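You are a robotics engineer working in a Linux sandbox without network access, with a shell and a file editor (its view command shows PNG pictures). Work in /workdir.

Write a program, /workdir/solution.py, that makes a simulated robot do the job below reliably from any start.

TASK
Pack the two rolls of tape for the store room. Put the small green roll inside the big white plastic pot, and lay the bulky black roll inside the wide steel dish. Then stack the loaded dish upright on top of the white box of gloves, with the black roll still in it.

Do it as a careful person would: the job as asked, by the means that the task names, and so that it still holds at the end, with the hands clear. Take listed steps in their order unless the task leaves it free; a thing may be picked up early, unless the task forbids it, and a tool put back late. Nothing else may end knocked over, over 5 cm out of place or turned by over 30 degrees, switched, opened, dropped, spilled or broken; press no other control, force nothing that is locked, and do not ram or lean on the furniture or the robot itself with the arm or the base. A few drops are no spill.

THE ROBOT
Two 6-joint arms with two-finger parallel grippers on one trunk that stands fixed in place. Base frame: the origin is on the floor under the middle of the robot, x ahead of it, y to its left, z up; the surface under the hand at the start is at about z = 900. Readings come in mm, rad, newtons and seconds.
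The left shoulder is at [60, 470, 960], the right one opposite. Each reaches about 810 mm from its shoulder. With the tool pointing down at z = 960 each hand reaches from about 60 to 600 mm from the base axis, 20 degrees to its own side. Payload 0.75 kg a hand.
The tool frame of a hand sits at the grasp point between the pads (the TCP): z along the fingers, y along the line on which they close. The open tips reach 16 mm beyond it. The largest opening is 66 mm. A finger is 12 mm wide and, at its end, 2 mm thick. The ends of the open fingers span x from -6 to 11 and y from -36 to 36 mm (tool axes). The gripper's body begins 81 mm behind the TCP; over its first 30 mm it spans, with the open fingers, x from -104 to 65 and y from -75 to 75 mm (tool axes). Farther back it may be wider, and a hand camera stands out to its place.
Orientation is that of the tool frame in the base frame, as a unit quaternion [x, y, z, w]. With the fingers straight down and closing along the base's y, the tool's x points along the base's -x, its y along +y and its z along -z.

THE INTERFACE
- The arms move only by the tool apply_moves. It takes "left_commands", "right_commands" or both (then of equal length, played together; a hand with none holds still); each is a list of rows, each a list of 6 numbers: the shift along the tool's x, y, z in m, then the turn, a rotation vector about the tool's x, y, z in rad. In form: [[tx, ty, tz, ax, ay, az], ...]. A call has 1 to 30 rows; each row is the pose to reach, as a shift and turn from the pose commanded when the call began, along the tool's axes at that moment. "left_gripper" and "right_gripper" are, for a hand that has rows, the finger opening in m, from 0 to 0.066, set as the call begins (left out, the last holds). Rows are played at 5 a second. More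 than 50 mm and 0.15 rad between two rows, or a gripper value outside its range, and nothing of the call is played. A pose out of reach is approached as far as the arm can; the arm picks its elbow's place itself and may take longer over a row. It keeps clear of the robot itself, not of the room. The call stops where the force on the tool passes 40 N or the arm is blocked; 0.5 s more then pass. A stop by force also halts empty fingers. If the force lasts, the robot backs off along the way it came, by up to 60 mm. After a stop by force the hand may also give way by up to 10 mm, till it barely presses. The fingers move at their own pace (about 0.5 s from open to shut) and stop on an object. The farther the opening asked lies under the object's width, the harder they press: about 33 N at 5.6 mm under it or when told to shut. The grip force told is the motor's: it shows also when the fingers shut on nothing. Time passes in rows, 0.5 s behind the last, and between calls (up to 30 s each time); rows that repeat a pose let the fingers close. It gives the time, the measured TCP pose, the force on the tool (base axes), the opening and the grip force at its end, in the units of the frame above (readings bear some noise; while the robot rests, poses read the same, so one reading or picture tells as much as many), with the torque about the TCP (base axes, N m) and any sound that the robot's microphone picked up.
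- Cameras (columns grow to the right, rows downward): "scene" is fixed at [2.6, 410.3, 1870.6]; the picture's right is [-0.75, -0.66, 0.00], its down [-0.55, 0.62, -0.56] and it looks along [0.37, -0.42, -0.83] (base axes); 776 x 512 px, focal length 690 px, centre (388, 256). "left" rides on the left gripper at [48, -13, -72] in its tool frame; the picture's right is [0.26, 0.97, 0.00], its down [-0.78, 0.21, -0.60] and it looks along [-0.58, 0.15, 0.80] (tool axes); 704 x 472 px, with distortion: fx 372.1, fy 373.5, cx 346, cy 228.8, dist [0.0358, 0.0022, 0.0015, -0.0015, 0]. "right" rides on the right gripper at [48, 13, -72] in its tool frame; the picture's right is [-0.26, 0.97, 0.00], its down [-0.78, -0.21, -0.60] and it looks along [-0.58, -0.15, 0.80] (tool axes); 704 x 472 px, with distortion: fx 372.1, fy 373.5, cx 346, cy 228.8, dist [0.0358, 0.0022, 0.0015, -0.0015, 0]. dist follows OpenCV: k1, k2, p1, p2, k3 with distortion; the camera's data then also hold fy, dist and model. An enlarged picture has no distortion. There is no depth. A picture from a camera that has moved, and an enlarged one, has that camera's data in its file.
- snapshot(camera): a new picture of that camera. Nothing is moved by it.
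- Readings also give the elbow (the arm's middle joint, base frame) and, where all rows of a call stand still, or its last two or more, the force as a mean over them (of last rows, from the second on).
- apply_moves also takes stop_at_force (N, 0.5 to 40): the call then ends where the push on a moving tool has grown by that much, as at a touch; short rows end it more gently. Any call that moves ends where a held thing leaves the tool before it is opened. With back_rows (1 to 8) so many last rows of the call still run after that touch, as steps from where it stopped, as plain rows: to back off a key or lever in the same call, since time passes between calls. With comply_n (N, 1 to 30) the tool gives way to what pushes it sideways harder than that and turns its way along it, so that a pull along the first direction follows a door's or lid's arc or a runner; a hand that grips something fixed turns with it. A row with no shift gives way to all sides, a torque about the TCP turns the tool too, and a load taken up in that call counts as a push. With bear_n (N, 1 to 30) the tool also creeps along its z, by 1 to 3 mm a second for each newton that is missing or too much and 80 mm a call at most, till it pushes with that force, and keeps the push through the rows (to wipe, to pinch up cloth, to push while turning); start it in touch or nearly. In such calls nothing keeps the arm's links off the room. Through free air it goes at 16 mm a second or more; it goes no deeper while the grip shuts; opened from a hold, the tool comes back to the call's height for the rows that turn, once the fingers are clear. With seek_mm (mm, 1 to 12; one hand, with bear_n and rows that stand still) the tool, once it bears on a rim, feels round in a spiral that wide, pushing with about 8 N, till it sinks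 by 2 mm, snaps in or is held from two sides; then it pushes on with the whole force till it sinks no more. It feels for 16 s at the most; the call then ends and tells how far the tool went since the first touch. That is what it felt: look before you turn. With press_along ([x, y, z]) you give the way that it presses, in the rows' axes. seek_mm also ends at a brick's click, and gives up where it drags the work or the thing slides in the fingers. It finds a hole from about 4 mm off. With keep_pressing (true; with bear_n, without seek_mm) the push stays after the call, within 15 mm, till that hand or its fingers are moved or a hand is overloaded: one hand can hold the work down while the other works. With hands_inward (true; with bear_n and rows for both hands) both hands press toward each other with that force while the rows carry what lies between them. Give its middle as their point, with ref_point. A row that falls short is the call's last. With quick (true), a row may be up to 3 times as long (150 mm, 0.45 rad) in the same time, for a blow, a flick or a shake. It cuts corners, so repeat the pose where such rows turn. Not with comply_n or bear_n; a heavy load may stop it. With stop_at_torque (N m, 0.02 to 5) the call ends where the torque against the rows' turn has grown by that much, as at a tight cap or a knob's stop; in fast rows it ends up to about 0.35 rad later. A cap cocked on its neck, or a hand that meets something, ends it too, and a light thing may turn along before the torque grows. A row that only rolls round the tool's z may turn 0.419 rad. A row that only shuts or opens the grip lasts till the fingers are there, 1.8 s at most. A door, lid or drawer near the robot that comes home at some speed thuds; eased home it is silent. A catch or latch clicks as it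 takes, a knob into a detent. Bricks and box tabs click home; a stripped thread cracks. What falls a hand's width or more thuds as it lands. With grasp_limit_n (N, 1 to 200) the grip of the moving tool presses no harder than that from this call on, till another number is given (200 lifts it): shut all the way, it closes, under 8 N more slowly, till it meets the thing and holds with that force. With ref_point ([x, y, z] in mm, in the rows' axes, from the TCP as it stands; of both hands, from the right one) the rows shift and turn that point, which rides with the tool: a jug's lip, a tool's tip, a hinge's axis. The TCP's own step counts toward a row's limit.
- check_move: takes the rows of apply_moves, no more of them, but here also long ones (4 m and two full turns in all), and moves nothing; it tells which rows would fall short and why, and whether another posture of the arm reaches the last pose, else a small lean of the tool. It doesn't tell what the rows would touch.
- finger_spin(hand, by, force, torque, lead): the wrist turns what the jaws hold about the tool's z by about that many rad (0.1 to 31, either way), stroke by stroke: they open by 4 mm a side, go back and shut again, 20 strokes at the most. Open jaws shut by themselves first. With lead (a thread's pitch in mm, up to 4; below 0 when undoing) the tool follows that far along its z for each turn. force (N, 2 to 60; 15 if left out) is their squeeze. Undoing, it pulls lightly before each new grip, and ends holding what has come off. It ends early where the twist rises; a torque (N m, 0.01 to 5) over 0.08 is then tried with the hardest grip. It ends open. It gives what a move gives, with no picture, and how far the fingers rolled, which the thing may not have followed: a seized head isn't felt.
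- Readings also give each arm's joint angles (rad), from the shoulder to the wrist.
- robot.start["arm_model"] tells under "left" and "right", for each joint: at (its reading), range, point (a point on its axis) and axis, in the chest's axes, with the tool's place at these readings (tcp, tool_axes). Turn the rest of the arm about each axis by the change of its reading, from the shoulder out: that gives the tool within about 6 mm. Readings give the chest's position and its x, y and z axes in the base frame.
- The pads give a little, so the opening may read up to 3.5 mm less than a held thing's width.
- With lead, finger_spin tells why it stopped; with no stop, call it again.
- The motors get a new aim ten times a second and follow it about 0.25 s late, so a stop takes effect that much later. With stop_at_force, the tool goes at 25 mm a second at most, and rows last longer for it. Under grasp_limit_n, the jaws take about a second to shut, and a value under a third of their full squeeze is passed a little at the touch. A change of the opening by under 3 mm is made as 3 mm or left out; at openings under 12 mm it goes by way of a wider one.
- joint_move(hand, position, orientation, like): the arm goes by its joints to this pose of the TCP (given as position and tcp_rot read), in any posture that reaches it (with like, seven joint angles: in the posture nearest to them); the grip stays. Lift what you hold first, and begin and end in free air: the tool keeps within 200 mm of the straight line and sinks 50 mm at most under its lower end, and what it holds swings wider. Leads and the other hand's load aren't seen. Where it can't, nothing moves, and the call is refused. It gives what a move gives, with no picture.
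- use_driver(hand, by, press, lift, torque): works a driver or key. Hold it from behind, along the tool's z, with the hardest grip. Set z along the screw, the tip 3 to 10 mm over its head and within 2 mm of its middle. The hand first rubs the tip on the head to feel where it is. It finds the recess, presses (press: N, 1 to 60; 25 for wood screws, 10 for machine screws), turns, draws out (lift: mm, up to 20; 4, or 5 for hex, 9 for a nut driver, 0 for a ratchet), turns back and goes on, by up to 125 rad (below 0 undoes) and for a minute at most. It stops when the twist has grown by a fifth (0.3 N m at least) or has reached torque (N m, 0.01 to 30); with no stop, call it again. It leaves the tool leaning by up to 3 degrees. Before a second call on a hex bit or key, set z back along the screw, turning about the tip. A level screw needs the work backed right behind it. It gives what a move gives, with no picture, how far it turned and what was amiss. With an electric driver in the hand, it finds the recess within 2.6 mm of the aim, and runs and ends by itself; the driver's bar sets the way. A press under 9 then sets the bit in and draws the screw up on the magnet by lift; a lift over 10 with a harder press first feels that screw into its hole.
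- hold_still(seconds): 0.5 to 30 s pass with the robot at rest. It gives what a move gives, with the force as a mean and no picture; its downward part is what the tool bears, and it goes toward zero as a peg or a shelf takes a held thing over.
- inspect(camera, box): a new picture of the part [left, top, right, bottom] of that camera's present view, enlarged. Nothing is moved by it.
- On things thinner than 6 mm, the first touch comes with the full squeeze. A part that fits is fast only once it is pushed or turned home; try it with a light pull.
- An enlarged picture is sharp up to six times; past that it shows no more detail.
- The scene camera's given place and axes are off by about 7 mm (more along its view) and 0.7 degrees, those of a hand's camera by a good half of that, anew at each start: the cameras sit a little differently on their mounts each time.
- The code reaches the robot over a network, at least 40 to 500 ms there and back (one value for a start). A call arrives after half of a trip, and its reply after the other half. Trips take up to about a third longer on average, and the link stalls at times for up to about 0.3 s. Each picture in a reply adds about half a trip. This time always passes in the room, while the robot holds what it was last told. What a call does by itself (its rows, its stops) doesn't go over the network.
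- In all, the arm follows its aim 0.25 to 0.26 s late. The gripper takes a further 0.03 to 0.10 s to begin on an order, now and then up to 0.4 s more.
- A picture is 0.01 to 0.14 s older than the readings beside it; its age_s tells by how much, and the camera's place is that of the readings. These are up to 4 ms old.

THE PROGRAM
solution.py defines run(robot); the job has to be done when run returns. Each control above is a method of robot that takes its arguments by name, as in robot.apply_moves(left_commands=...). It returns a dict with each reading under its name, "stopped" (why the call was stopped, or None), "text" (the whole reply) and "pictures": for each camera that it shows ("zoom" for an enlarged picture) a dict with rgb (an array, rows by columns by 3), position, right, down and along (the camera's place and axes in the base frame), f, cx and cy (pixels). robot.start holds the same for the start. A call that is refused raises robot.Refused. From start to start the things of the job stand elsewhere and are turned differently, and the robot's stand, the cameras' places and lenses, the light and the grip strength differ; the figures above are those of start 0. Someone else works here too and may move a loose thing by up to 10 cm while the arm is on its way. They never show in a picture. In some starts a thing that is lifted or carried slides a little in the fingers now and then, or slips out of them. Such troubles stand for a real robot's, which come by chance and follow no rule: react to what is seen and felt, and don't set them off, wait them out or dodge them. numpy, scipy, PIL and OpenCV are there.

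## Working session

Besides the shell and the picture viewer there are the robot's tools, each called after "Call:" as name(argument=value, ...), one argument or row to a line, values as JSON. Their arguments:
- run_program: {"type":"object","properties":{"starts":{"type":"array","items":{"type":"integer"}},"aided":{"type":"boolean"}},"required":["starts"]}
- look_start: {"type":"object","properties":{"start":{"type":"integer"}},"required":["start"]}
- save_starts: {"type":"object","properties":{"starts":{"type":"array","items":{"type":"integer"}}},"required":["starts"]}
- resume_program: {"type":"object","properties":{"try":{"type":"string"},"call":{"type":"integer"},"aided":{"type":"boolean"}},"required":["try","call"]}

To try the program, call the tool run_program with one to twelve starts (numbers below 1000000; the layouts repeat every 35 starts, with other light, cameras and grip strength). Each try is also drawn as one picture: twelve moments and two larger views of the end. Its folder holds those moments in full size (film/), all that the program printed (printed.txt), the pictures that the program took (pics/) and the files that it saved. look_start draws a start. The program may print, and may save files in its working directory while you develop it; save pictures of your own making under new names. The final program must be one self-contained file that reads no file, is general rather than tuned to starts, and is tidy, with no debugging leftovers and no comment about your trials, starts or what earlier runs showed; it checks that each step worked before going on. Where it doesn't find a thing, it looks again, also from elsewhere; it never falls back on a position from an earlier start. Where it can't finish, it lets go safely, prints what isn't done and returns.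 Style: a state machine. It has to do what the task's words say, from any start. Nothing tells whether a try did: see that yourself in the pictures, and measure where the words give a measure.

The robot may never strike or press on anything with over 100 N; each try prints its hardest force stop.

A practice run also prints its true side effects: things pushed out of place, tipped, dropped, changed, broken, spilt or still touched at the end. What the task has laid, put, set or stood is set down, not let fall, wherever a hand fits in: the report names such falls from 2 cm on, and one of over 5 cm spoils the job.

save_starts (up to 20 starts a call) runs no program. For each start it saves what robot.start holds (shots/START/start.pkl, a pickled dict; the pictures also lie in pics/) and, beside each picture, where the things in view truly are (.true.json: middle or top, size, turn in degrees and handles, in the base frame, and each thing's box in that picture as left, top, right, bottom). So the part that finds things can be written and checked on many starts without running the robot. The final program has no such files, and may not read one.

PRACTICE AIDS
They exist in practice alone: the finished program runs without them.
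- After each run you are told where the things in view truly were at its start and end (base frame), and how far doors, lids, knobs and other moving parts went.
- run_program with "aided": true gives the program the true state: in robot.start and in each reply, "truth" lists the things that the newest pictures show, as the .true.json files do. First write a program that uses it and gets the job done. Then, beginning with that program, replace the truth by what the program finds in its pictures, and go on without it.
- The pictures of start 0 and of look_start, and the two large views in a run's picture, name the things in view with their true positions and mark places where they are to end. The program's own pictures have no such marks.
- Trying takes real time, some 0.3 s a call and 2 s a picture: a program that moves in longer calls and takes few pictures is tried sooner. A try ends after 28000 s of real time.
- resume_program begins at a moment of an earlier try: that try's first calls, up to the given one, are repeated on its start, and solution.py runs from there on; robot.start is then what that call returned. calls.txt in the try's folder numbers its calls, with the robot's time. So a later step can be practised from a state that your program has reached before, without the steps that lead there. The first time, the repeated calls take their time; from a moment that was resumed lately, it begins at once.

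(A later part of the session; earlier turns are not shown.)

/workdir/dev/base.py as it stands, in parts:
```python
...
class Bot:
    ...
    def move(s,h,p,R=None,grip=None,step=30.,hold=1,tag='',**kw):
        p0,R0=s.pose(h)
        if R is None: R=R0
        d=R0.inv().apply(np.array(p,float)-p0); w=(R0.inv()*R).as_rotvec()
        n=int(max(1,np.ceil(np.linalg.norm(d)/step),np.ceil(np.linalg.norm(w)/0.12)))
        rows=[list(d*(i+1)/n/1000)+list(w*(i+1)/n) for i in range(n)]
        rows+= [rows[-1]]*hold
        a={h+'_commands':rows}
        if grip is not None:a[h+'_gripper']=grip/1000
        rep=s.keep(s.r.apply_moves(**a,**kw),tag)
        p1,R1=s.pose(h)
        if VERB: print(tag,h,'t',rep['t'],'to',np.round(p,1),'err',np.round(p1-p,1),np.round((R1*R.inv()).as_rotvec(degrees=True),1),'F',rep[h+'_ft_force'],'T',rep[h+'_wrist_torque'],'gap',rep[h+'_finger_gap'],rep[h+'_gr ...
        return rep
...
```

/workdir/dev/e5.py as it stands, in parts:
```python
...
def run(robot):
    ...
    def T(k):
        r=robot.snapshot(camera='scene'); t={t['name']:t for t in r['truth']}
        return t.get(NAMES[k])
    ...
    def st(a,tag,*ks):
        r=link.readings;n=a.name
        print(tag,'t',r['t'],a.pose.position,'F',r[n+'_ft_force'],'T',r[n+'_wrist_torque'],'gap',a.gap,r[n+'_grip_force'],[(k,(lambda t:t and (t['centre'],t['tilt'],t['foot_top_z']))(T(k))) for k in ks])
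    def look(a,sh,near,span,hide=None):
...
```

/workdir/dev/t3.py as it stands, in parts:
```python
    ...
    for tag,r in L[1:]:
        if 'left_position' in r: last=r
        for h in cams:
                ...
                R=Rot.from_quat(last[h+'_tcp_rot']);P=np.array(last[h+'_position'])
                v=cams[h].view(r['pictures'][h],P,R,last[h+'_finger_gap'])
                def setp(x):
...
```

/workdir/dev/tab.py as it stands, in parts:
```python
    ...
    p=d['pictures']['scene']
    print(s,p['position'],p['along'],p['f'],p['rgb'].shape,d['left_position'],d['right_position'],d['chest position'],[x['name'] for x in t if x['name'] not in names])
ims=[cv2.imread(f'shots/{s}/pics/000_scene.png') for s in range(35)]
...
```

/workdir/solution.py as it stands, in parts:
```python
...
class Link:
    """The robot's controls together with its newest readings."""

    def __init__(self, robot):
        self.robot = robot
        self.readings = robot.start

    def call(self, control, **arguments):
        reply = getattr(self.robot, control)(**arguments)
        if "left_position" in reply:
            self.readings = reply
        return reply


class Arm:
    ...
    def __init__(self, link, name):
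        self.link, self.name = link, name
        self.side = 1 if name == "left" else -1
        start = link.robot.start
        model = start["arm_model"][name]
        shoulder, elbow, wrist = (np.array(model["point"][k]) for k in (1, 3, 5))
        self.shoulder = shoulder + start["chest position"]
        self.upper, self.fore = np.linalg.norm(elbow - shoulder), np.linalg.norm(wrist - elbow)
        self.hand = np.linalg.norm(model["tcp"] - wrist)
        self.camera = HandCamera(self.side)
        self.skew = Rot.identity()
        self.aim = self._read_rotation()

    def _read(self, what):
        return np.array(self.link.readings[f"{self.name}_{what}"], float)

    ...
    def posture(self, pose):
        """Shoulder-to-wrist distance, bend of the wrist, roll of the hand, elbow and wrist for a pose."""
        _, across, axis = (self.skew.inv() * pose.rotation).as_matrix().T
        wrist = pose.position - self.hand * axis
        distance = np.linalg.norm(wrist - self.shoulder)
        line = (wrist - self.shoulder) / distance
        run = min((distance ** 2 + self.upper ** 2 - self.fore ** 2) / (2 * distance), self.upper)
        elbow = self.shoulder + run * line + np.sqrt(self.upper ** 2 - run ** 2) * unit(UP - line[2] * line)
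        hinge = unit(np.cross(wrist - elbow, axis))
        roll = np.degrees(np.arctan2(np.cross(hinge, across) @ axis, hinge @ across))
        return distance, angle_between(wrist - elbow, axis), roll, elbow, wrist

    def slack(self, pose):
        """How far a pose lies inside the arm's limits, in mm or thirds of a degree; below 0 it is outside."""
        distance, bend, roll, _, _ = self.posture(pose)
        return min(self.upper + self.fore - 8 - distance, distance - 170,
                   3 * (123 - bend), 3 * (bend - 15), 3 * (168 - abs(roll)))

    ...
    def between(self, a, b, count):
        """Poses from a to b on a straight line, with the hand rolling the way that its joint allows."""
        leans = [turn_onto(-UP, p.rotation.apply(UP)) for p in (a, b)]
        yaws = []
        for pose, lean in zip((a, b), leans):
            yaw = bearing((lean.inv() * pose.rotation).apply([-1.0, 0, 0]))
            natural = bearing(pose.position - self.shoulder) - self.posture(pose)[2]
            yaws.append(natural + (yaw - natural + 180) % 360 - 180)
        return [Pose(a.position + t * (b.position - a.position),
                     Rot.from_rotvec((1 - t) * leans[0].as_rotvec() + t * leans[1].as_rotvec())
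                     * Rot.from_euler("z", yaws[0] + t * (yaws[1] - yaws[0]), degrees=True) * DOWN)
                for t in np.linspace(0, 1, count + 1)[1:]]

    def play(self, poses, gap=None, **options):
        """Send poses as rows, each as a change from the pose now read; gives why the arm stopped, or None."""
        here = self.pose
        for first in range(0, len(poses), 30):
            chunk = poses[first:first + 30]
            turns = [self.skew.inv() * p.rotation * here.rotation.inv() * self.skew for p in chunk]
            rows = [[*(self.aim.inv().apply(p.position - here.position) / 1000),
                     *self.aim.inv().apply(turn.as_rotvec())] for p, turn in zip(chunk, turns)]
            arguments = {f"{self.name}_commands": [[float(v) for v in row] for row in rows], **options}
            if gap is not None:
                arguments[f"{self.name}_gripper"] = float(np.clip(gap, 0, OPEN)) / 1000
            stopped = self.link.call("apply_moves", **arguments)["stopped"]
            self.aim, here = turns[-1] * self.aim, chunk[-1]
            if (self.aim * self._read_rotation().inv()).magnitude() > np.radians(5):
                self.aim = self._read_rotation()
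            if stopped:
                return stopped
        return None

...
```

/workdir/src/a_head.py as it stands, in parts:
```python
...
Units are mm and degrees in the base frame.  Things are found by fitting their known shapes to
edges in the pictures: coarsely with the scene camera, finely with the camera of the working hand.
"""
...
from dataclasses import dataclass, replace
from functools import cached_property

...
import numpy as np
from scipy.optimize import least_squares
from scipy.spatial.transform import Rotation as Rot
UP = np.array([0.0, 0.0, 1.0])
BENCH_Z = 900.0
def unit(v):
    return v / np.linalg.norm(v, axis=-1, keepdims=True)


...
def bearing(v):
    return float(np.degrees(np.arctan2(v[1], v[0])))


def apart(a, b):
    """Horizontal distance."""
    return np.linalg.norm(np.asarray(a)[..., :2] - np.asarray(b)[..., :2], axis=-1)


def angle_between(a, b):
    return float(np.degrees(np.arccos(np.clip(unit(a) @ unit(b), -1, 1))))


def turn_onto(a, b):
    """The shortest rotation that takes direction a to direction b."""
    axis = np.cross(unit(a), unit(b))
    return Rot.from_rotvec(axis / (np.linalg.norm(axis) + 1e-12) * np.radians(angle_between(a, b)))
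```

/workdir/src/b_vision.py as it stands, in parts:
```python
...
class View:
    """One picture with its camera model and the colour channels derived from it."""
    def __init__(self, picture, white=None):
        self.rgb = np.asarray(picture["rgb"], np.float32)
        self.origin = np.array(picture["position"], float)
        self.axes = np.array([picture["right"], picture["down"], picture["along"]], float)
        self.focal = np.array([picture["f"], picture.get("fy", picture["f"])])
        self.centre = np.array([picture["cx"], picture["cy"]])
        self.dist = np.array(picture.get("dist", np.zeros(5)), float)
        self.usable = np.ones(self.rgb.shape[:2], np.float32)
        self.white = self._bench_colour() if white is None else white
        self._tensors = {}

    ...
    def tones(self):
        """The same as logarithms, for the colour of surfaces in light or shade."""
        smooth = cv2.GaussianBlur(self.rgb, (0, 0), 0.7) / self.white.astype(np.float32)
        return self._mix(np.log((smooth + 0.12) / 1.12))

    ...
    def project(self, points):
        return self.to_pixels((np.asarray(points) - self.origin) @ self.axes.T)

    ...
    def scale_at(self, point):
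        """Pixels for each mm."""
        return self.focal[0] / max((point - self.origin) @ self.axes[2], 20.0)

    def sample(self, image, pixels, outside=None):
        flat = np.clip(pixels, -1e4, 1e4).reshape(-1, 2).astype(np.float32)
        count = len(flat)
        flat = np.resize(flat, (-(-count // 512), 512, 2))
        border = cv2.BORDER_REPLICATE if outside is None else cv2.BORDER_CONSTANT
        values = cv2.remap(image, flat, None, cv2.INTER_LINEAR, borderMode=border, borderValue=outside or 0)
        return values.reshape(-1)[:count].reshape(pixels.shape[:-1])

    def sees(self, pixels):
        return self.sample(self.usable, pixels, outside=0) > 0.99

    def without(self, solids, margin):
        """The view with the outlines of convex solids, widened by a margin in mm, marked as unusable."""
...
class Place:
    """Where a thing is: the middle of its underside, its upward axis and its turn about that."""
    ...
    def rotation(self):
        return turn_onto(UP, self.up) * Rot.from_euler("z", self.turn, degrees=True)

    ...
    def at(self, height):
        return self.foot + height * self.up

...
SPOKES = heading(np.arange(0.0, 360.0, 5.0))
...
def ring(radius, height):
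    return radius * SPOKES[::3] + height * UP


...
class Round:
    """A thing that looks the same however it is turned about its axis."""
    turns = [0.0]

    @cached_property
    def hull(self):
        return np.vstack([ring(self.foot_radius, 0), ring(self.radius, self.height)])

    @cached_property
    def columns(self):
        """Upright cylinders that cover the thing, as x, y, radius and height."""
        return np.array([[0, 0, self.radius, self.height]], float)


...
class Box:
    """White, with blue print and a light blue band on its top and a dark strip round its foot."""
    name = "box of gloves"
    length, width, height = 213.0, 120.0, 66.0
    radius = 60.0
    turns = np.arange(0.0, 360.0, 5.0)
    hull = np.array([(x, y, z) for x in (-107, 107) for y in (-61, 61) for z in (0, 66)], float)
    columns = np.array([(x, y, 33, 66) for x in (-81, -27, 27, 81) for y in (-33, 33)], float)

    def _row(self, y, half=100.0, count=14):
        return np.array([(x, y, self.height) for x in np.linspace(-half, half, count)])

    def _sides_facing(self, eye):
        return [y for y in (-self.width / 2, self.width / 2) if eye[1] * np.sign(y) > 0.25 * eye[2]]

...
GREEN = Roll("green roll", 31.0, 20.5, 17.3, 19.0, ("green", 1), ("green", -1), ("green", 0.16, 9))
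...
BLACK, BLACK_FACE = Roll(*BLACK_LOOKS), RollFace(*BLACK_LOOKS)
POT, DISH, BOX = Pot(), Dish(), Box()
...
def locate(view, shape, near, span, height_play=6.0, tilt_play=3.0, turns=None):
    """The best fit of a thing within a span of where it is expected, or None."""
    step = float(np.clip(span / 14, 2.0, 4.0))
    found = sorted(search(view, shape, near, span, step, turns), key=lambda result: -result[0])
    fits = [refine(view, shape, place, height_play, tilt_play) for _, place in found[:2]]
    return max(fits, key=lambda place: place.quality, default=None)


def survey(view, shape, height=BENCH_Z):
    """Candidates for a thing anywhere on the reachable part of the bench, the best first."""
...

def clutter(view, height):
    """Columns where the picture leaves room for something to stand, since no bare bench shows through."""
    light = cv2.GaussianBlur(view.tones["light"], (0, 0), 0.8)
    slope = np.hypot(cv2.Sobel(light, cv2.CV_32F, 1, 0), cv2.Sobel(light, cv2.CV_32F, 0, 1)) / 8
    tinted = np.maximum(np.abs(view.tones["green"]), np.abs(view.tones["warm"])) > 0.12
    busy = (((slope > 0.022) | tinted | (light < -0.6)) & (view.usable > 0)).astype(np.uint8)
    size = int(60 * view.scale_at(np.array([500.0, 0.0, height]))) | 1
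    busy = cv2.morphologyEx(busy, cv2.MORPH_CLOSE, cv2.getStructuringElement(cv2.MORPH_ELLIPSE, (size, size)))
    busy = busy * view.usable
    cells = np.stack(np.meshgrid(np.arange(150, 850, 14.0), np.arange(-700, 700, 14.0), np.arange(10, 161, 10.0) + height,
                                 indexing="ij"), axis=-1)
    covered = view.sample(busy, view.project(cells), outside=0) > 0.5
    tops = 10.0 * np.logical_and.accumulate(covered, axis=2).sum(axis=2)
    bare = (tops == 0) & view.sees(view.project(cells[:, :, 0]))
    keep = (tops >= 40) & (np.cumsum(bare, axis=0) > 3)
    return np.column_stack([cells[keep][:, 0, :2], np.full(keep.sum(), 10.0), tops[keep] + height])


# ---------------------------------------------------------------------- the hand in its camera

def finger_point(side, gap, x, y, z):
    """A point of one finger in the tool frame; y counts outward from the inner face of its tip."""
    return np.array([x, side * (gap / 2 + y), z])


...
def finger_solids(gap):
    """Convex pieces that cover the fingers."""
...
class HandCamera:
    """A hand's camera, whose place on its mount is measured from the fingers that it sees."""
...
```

View /workdir/view/a.png

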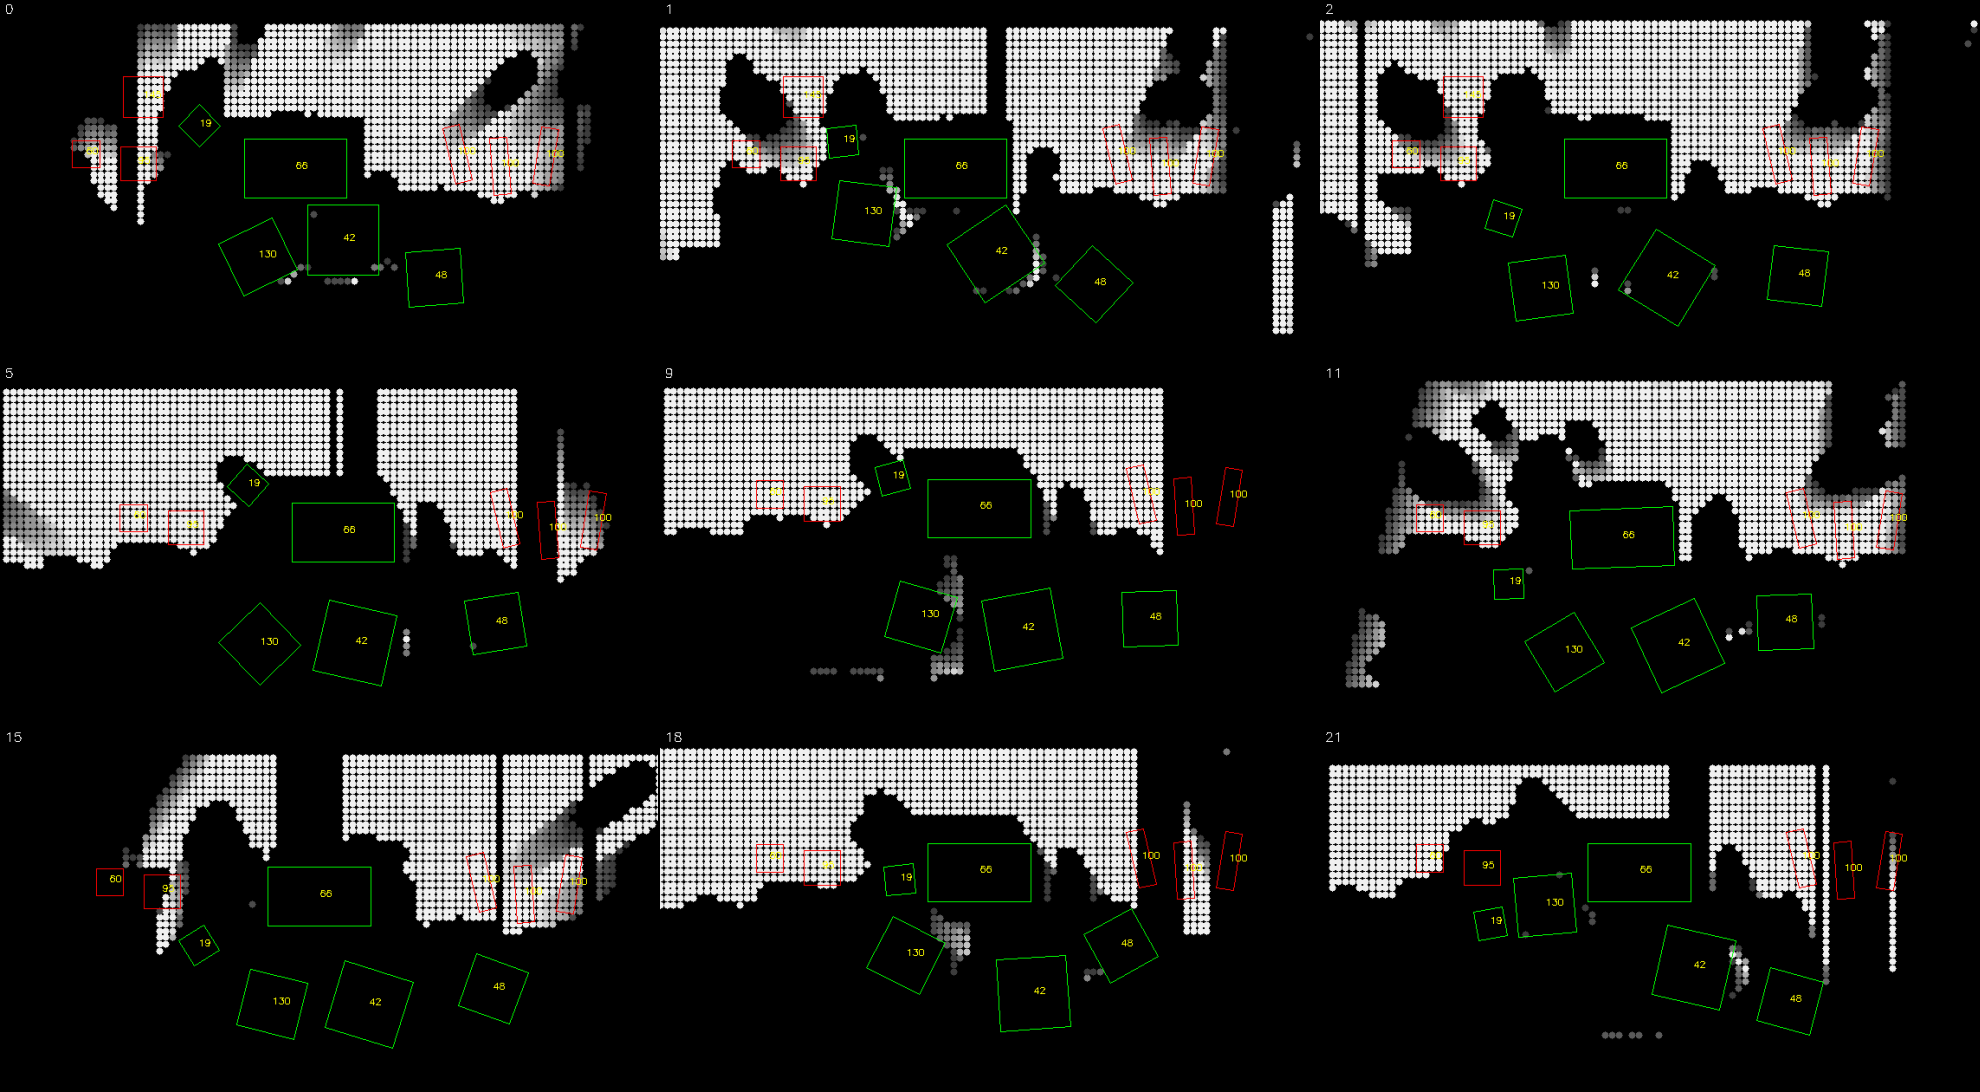

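```bash
cd /workdir; python - <<'E'
s=open('src/b_vision.py').read()
a=s.index('def clutter(');b=s.index('# ---------------------------------------------------------------------- the hand in its camera')
s=s[:a]+'''def clutter(view, level):
    """Columns where the picture leaves room for something to stand, since no bare bench shows through."""
    light = cv2.GaussianBlur(view.tones["light"], (0, 0), 0.8)
    slope = np.hypot(cv2.Sobel(light, cv2.CV_32F, 1, 0), cv2.Sobel(light, cv2.CV_32F, 0, 1)) / 8
    tinted = np.maximum(np.abs(view.tones["green"]), np.abs(view.tones["warm"])) > 0.12
    busy = (((slope > 0.022) | tinted | (light < -0.6)) & (view.usable > 0)).astype(np.uint8)
    size = int(60 * view.scale_at(np.array([500.0, 0.0, level]))) | 1
    busy = cv2.morphologyEx(busy, cv2.MORPH_CLOSE, cv2.getStructuringElement(cv2.MORPH_ELLIPSE, (size, size)))
    cells = np.stack(np.meshgrid(np.arange(150, 850, 14.0), np.arange(-700, 700, 14.0),
                                 level + np.arange(10, 131, 10.0), indexing="ij"), axis=-1)
    covered = view.sample(busy * view.usable, view.project(cells), outside=0) > 0.5
    heights = 10 * np.logical_and.accumulate(covered, axis=2).sum(axis=2).astype(np.uint8)
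    heights = cv2.morphologyEx(heights, cv2.MORPH_OPEN, np.ones((3, 3), np.uint8))
    bare = ~covered[:, :, 0] & view.sees(view.project(cells[:, :, 0]))
    behind_front_edge = maximum_filter1d(np.cumsum(bare, axis=0), 15, axis=1) > 5
    keep = (heights >= 40) & behind_front_edge
    return np.column_stack([cells[keep][:, 0, :2], np.full(keep.sum(), 10.0), level + heights[keep]])


def room(points, columns):
    """For each point its distance from the nearest of some upright cylinders; below 0 inside one."""
    beside = apart(points[:, None], columns) - columns[:, 2]
    above = points[:, None, 2] - columns[:, 3]
    outside = np.hypot(np.maximum(beside, 0), np.maximum(above, 0))
    return (outside + np.minimum(np.maximum(beside, above), 0)).min(axis=1, initial=500.0)


'''+s[b:]
open('src/b_vision.py','w').write(s)
s=open('src/a_head.py').read()
s=s.replace('from scipy.optimize','from scipy.ndimage import maximum_filter1d\nfrom scipy.optimize').replace('from functools import cached_property','from enum import Enum, auto\nfrom functools import cached_property\nfrom itertools import product')
s+='''

def yaw(degrees):
    return Rot.from_euler("z", degrees, degrees=True)


class Trouble(Exception):
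    """A step has not worked; the text tells what was seen or felt."""
'''
open('src/a_head.py','w').write(s)
E
cat > src/c_arm.py <<'E'


# -------------------------------------------------------------------------------------- arms

DOWN = Rot.from_quat([0.0, 1.0, 0.0, 0.0])
OPEN = 66.0
CRUISE_Z = BENCH_Z + 190
TIP = np.array([3.4, 0.0, 16.0])
RAIL = np.array([(x, y, -73) for x in (-20, 20) for y in (-75, -38, 0, 38, 75)], float)
CAMERA_BLOCK = np.array([(x, y, -71) for x in (42, 63) for y in (-28, 28)], float)
HOUSING = np.array([(x, y, z) for x in (-104, -62) for y in (-24, 24) for z in (-94, -135)], float)
BODY = np.vstack([RAIL, CAMERA_BLOCK, HOUSING, ring(50, -130)[::3], ring(50, -200)[::3]])


def hand_points(gap):
    """Points on the outside of the hand, in the tool frame."""
    levels = [(3, 3, 16), (8, 13, -8), (15, 23, -30), (22, 28, -50)]
    return np.vstack([BODY, [finger_point(side, gap, s * x, y, z)
                             for x, y, z in levels for side in (-1, 1) for s in (-1, 1)]])


def rod(a, b, radius):
    ball = radius * unit(np.array([p for p in product((-1.0, 0.0, 1.0), repeat=3) if any(p)]))
    return np.vstack([a + ball, b + ball])


@dataclass(frozen=True)
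class Pose:
    position: np.ndarray
    rotation: Rot

    def moved(self, shift):
        return Pose(self.position + shift, self.rotation)

    def raised_to(self, height):
        return self.moved(UP * max(height - self.position[2], 0))

    def to_base(self, points):
        return self.rotation.apply(points) + self.position

    def to_tool(self, points):
        return self.rotation.inv().apply(points - self.position)


class Link:
    """The robot's controls together with its newest readings."""

    def __init__(self, robot):
        self.robot = robot
        self.readings = robot.start

    def call(self, control, **arguments):
        try:
            reply = getattr(self.robot, control)(**arguments)
        except self.robot.Refused as refusal:
            raise Trouble(f"{control} was refused: {refusal}") from refusal
        if "left_position" in reply:
            self.readings = reply
        return reply


class Arm:
    """One arm.  Its poses are the readings, corrected by the skew that its camera has measured."""

    def __init__(self, link, name):
        self.link, self.name = link, name
        self.side = 1 if name == "left" else -1
        start = link.robot.start
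        model = start["arm_model"][name]
        shoulder, elbow, wrist = (np.array(model["point"][k]) for k in (1, 3, 5))
        self.shoulder = shoulder + start["chest position"]
        self.upper, self.fore = np.linalg.norm(elbow - shoulder), np.linalg.norm(wrist - elbow)
        self.hand = np.linalg.norm(model["tcp"] - wrist)
        self.camera = HandCamera(self.side)
        self.skew, self.levelled = Rot.identity(), False
        self.aim = self._read_rotation()

    def _read(self, what):
        return np.array(self.link.readings[f"{self.name}_{what}"], float)

    def _read_rotation(self):
        return Rot.from_quat(self._read("tcp_rot"))

    @property
    def pose(self):
        return Pose(self._read("position"), self.skew * self._read_rotation())

    @property
    def gap(self):
        return float(self._read("finger_gap"))

    def view(self):
        picture = self.link.call("snapshot", camera=self.name)["pictures"][self.name]
        return self.camera.view(picture, self.pose.position, self.pose.rotation, self.gap)

    def find(self, view, shape, near, span):
        """The best fit of a thing in a view of the hand's camera, whose tilt may still be unknown."""
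        here, best = self.pose.position, None
        tilts = [] if self.levelled else [Rot.from_rotvec(4 * s, degrees=True) for s in SPOKES[::12]]
        for tilt in [Rot.identity(), *tilts]:
            guess = Place(here + tilt.apply(near.foot - here), tilt.apply(near.up), near.turn)
            fit = locate(view, shape, guess, span, 12.0, 5.0, near.turn + np.array(shape.turn_play))
            if fit and (best is None or fit.quality > best.quality):
                best = fit
            if best and best.quality > 0.8:
                break
        return best

    def level_by(self, place):
        """Take a thing just seen to stand upright, correct the skew by it, and give its corrected place."""
        turn, here = turn_onto(place.up, UP), self.pose.position
        self.skew, self.levelled = turn * self.skew, True
        return replace(place, foot=here + turn.apply(place.foot - here), up=UP)

    def posture(self, pose):
        """Shoulder-to-wrist distance, bend of the wrist, roll of the hand, elbow and wrist for a pose."""
        _, across, axis = (self.skew.as_matrix().T @ pose.rotation.as_matrix()).T
        wrist = pose.position - self.hand * axis
        distance = np.linalg.norm(wrist - self.shoulder)
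        line = (wrist - self.shoulder) / distance
        run = min((distance ** 2 + self.upper ** 2 - self.fore ** 2) / (2 * distance), self.upper)
        elbow = self.shoulder + run * line + np.sqrt(self.upper ** 2 - run ** 2) * unit(UP - line[2] * line)
        hinge = unit(np.cross(wrist - elbow, axis))
        roll = np.degrees(np.arctan2(np.cross(hinge, across) @ axis, hinge @ across))
        return distance, angle_between(wrist - elbow, axis), roll, elbow, wrist

    def solids(self, pose):
        """Convex pieces that cover the arm in a pose."""
        *_, elbow, wrist = self.posture(pose)
        return [rod(self.shoulder, elbow, 50), rod(elbow, wrist, 55), rod(wrist, pose.to_base(-110 * UP), 50),
                pose.to_base(np.vstack([HOUSING, RAIL - 25 * UP, RAIL])),
                pose.to_base(np.vstack([CAMERA_BLOCK, CAMERA_BLOCK - 35 * UP])),
                pose.to_base(np.vstack(finger_solids(self.gap)))]

    def slack(self, pose):
        """How far a pose lies inside the arm's limits, in mm or thirds of a degree; below 0 it is outside."""
        distance, bend, roll, _, _ = self.posture(pose)
        return min(self.upper + self.fore - 8 - distance, distance - 170,
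                   3 * (123 - bend), 3 * (bend - 15), 3 * (168 - abs(roll)))

    def leaned(self, rotation, towards, degrees):
        """A rotation of the hand, with the fingers tipped away from the shoulder and towards a point."""
        return Rot.from_rotvec(unit(np.cross(towards - self.shoulder, UP)) * degrees, degrees=True) * rotation

    def within_reach(self, pose):
        """The pose, with the hand leaning as far as it takes to reach it."""
        poses = (Pose(pose.position, self.leaned(pose.rotation, pose.position, lean)) for lean in range(0, 61, 3))
        return next((p for p in poses if self.slack(p) > 6), pose)

    def between(self, a, b, count):
        """Poses from a to b on a straight line, with the hand rolling the way that its joint allows."""
        leans = [turn_onto(-UP, p.rotation.apply(UP)) for p in (a, b)]
        turns = []
        for pose, lean in zip((a, b), leans):
            turn = bearing((lean.inv() * pose.rotation).apply([-1.0, 0, 0]))
            natural = bearing(pose.position - self.shoulder) - self.posture(pose)[2]
            turns.append(natural + (turn - natural + 180) % 360 - 180)
        return [Pose(a.position + t * (b.position - a.position),
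                     Rot.from_rotvec((1 - t) * leans[0].as_rotvec() + t * leans[1].as_rotvec())
                     * yaw(turns[0] + t * (turns[1] - turns[0])) * DOWN)
                for t in np.linspace(0, 1, count + 1)[1:]]

    def line(self, a, b, step, turn_step, lean):
        """Poses from a to b, no more than a step and a turn apart."""
        count = max(int(np.ceil(np.linalg.norm(b.position - a.position) / step)), 1)
        while True:
            poses = self.between(a, b, count)
            if lean:
                poses = [self.within_reach(p) for p in poses[:-1]] + [b]
            widest = max(np.degrees((p.rotation * q.rotation.inv()).magnitude()) for p, q in zip([a] + poses, poses))
            if widest <= turn_step or count > 80:
                return poses
            count = int(np.ceil(count * min(max(widest / turn_step, 1.1), 20)))

    def play(self, poses, gap=None):
        """Send poses as rows, each as a change from the pose now read, which makes up for the soft joints."""
        here = self.pose
        for first in range(0, len(poses), 30):
            chunk = poses[first:first + 30]
            turns = [self.skew.inv() * p.rotation * here.rotation.inv() * self.skew for p in chunk]
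            rows = [[*(self.aim.inv().apply(p.position - here.position) / 1000),
                     *self.aim.inv().apply(turn.as_rotvec())] for p, turn in zip(chunk, turns)]
            arguments = {f"{self.name}_commands": [[float(v) for v in row] for row in rows]}
            if gap is not None:
                arguments[f"{self.name}_gripper"] = gap / 1000
            stopped = self.link.call("apply_moves", **arguments)["stopped"]
            self.aim, here = turns[-1] * self.aim, chunk[-1]
            if stopped or (self.aim * self._read_rotation().inv()).magnitude() > np.radians(5):
                self.aim = self._read_rotation()
            if stopped:
                raise Trouble(f"the {self.name} arm was stopped: {stopped}")

    def move(self, *targets, step=30.0, turn_step=7.0, gap=None, lean=False):
        poses = [self.pose]
        for target in targets:
            poses += self.line(poses[-1], target, step, turn_step, lean)
        self.play(poses[1:] + poses[-1:], gap)

    def travel(self, goal):
        """Take the empty hand to a pose, above all that stands on the bench, and open it."""
        if self.pose.position[2] < CRUISE_Z - 20:
            self.move(self.within_reach(self.pose.raised_to(CRUISE_Z)), step=18.0, lean=True)
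        self.move(self.within_reach(goal.raised_to(CRUISE_Z)), step=35.0, gap=OPEN, lean=True)
        if goal.position[2] < CRUISE_Z:
            self.move(goal, step=15.0, lean=True)

    def settle(self, target):
        for _ in range(4):
            if np.linalg.norm(self.pose.position - target.position) < 1.5:
                break
            self.move(target, step=4.0, turn_step=2.0)

    def feel_way(self, goal, back, distances, limit):
        """Close in on a pose against the direction back; gives the distance left at a touch, or None.

        Friction shows as force too, so a touch is a growing push together with a hand that lags.
        """
        first = free = None
        for distance in distances:
            self.move(goal.moved(back * distance), step=4.0, turn_step=2.0)
            push, left = self._read("ft_force") @ back, (self.pose.position - goal.position) @ back
            if first is None:
                first = free = push
            elif (push - free > limit and left - distance > 1.5) or push - max(first, 0) > 20:
                return left
            if left - distance < 1.0:
                free = push
        return None

    def set_gap(self, gap):
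        self.play([self.pose] * 6, gap)
E
cat > src/d_bench.py <<'E'


# ------------------------------------------------------------------------------------- bench

WORK_AREA = np.array([(x, y, BENCH_Z + 20) for x in range(260, 661, 50) for y in range(-480, 481, 60)])


class Bench:
    """Where the things are, kept up to date with the scene camera.

    That camera's mounting is uncertain, so it is shifted till it agrees with the working hand.
    """

    def __init__(self, link, arms):
        self.link, self.arms = link, arms
        self.places = {}
        self.in_scene = {}
        self.shift, self.paired = np.zeros(3), False
        self.clutter = np.zeros((0, 4))
        self.scene = View(link.robot.start["pictures"]["scene"])

    @property
    def level(self):
        return BENCH_Z + self.shift[2]

    @property
    def dish_loaded(self):
        roll, dish = self.places.get(BLACK), self.places.get(DISH)
        return bool(roll and dish and apart(roll.foot, dish.foot) < 25)

    def looks_of(self, shape):
        return BLACK_FACE if shape is BLACK and self.dish_loaded else shape

    def forget(self, *shapes):
        for shape in shapes:
            self.places.pop(shape, None)
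            self.in_scene.pop(shape, None)

    def columns(self, without=()):
        """The known things as upright cylinders."""
        columns = [np.zeros((0, 4))]
        for shape, place in self.places.items():
            if shape not in without:
                middles = place.to_base(shape.columns[:, :3] * (1, 1, 0))
                columns.append(np.column_stack([middles[:, :2], shape.columns[:, 2],
                                                place.foot[2] + shape.columns[:, 3]]))
        return np.vstack(columns)

    def in_front_of(self, shape, place, eye):
        """The other things that may hide part of a thing from an eye."""
        def distance(s, p):
            return np.linalg.norm(p.at(s.height) - eye)

        return [p.to_base(s.hull) for s, p in self.places.items()
                if s is not shape and (s, shape) != (DISH, BLACK) and place.foot[2] < p.foot[2] + s.height - 15
                and (distance(s, p) < distance(shape, place) or (s, shape) == (BLACK, DISH))]

    def pair(self, shape, by_hand):
        """Shift the scene camera, and all that it has seen, so that it sees a thing where the hand does."""
        if shape in self.in_scene:
            error = by_hand.foot - self.in_scene[shape].foot
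            if np.linalg.norm(error) < (25 if self.paired else 60):
                self.shift, self.paired = self.shift + error, True
                self.in_scene = {s: p.moved(error) for s, p in self.in_scene.items()}
                self.clutter = self.clutter + (error[0], error[1], 0, error[2])
                self.places.update(self.in_scene)
        self.places[shape] = by_hand

    def refresh(self, shapes, load=()):
        """Check that the things are still where they were, and search for those that are not."""
        self.scene = View(self.link.call("snapshot", camera="scene")["pictures"]["scene"])
        self.scene.origin += self.shift
        robot = [solid for arm in self.arms for solid in arm.solids(arm.pose)] + list(load)
        for shape in shapes:
            known = self.in_scene.get(shape) or self.places.get(shape)
            fit = known and self._fit(self.scene, robot, shape, known, 10 if shape in self.in_scene else 30)
            if not (fit and fit.quality > 0.55 and fit.seen > 0.3):
                fit = self._search(robot, shape)
            if fit:
                self._note(shape, fit)
            elif known and self._share_in_view(robot, shape, known) > 0.7:
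                self.forget(shape)

    def map_clutter(self):
        view = self.scene.without([solid for arm in self.arms for solid in arm.solids(arm.pose)], 20)
        self.clutter = clutter(view.without([p.to_base(s.hull) for s, p in self.places.items()], 8), self.level)

    def hidden_by(self, arm, pose):
        """The share of the work area that an arm would hide from the scene camera."""
        return 1 - self.scene.without(arm.solids(pose), 25).sees(self.scene.project(WORK_AREA)).mean()

    def _masked(self, view, robot, shape, place):
        return view.without(robot, 8 if self.paired else 15).without(self.in_front_of(shape, place, view.origin), 2)

    def _share_in_view(self, robot, shape, place):
        view = self._masked(self.scene, robot, shape, place)
        return view.sees(view.project(place.to_base(shape.hull[shape.hull[:, 2] > 0]))).mean()

    def _fit(self, view, robot, shape, near, span):
        fit = locate(self._masked(view, robot, shape, near), self.looks_of(shape), replace(near, up=UP), span, 4.0, 0.7)
        return fit and self._along_sight(replace(fit, up=UP), shape, near.foot[2])

    def _along_sight(self, place, shape, height):
        """The place that looks the same to the scene camera, but stands at another height."""
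        sight = place.at(shape.height) - self.scene.origin
        return place.moved(sight * (height - place.foot[2]) / sight[2])

    def _zoom(self, shape, place):
        pixels = self.scene.project(place.to_base(shape.hull))
        size = np.array(self.scene.usable.shape[::-1])
        half = size * min(max(0.75 * (np.ptp(pixels, axis=0) / size).max(), 0.09), 0.45)
        middle = np.clip((pixels.min(axis=0) + pixels.max(axis=0)) / 2, half, size - half)
        box = [int(v) for v in (*(middle - half), *(middle + half))]
        view = View(self.link.call("inspect", camera="scene", box=box)["pictures"]["zoom"], self.scene.white)
        view.origin += self.shift
        return view

    def _has_room(self, shape, place):
        others = self.columns(without=(shape, BLACK, DISH) if shape in (BLACK, DISH) else (shape,))
        return room(place.at(15)[None], others)[0] > 0.5 * shape.radius

    def _search(self, robot, shape):
        """Look for a thing all over the bench and on the box, and make sure of it in an enlarged picture."""
        view, candidates = self.scene.without(robot, 8), []
        if shape is DISH and BLACK in self.places:
            view = view.without([self.places[BLACK].to_base(BLACK.hull)], 2)
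        for height in [self.level] + [self.level + BOX.height] * (shape in (GREEN, BLACK, DISH)):
            for place in survey(view, BLACK_FACE if shape is BLACK else shape, height):
                place = self._resting(shape, place)
                if place and self._has_room(shape, place):
                    candidates.append(self._fit(self.scene, robot, shape, place, 6))
        best = None
        for place in sorted(filter(None, candidates), key=lambda p: -p.quality)[:3]:
            if place.quality > 0.3 and not (best and best.quality > 0.72):
                fit = self._fit(self._zoom(shape, place), robot, shape, place, 10)
                if fit and fit.seen > 0.3 and fit.quality > (best.quality if best else 0.58):
                    best = fit
        return best

    def _resting(self, shape, place):
        """A candidate at the height of what would bear it there, or None where it would float."""
        if shape is BLACK and DISH in self.places:
            inside = self._along_sight(place, shape, self.places[DISH].foot[2] + DISH.floor)
            if apart(inside.foot, self.places[DISH].foot) < 20:
                return inside
        on_box = BOX in self.places and room(place.at(-10)[None], self.columns(without=set(self.places) - {BOX}))[0] < 0
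        return place if on_box or place.foot[2] < self.level + 20 else None

    def _note(self, shape, fit):
        before = self.in_scene.get(shape) or self.places.get(shape)
        if shape not in self.in_scene or apart(fit.foot, before.foot) > 6:
            self.in_scene[shape] = fit
        if before is None or apart(fit.foot, before.foot) > 6:
            self.places[shape] = fit
E
python - <<'E'
s=open('/workdir/src/b_vision.py').read()
s=s.replace('''    turns = [0.0]

    @cached_property''','''    turns = turn_play = (0.0,)

    @cached_property''').replace('''    turns = np.arange(0.0, 360.0, 5.0)
''','''    turns, turn_play = np.arange(0.0, 360.0, 5.0), (-4.0, 0.0, 4.0)
''').replace('Rot.from_euler("z", self.turn, degrees=True)','yaw(self.turn)')
open('/workdir/src/b_vision.py','w').write(s)
import pickle
d=pickle.load(open('/workdir/shots/0/start.pkl','rb'));print(d['arm_model']['left']['range'], d.keys())
E
```

```text
[[-3.05433, 3.05433], [-1.81514, 1.22173], [0.0, 0.0], [0.03491, 3.10669], [-3.05433, 3.05433], [-1.8326, 2.19911], [-3.05433, 3.05433]] dict_keys(['stopped', 'text', 't', 'left_position', 'left_tcp_rot', 'left_ft_force', 'left_wrist_torque', 'left_finger_gap', 'left_grip_force', 'left_joint angles', 'left_elbow', 'right_position', 'right_tcp_rot', 'right_ft_force', 'right_wrist_torque', 'right_finger_gap', 'right_grip_force', 'right_joint angles', 'right_elbow', 'chest position', 'chest axes', 'pictures', 'arm_model'])
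```

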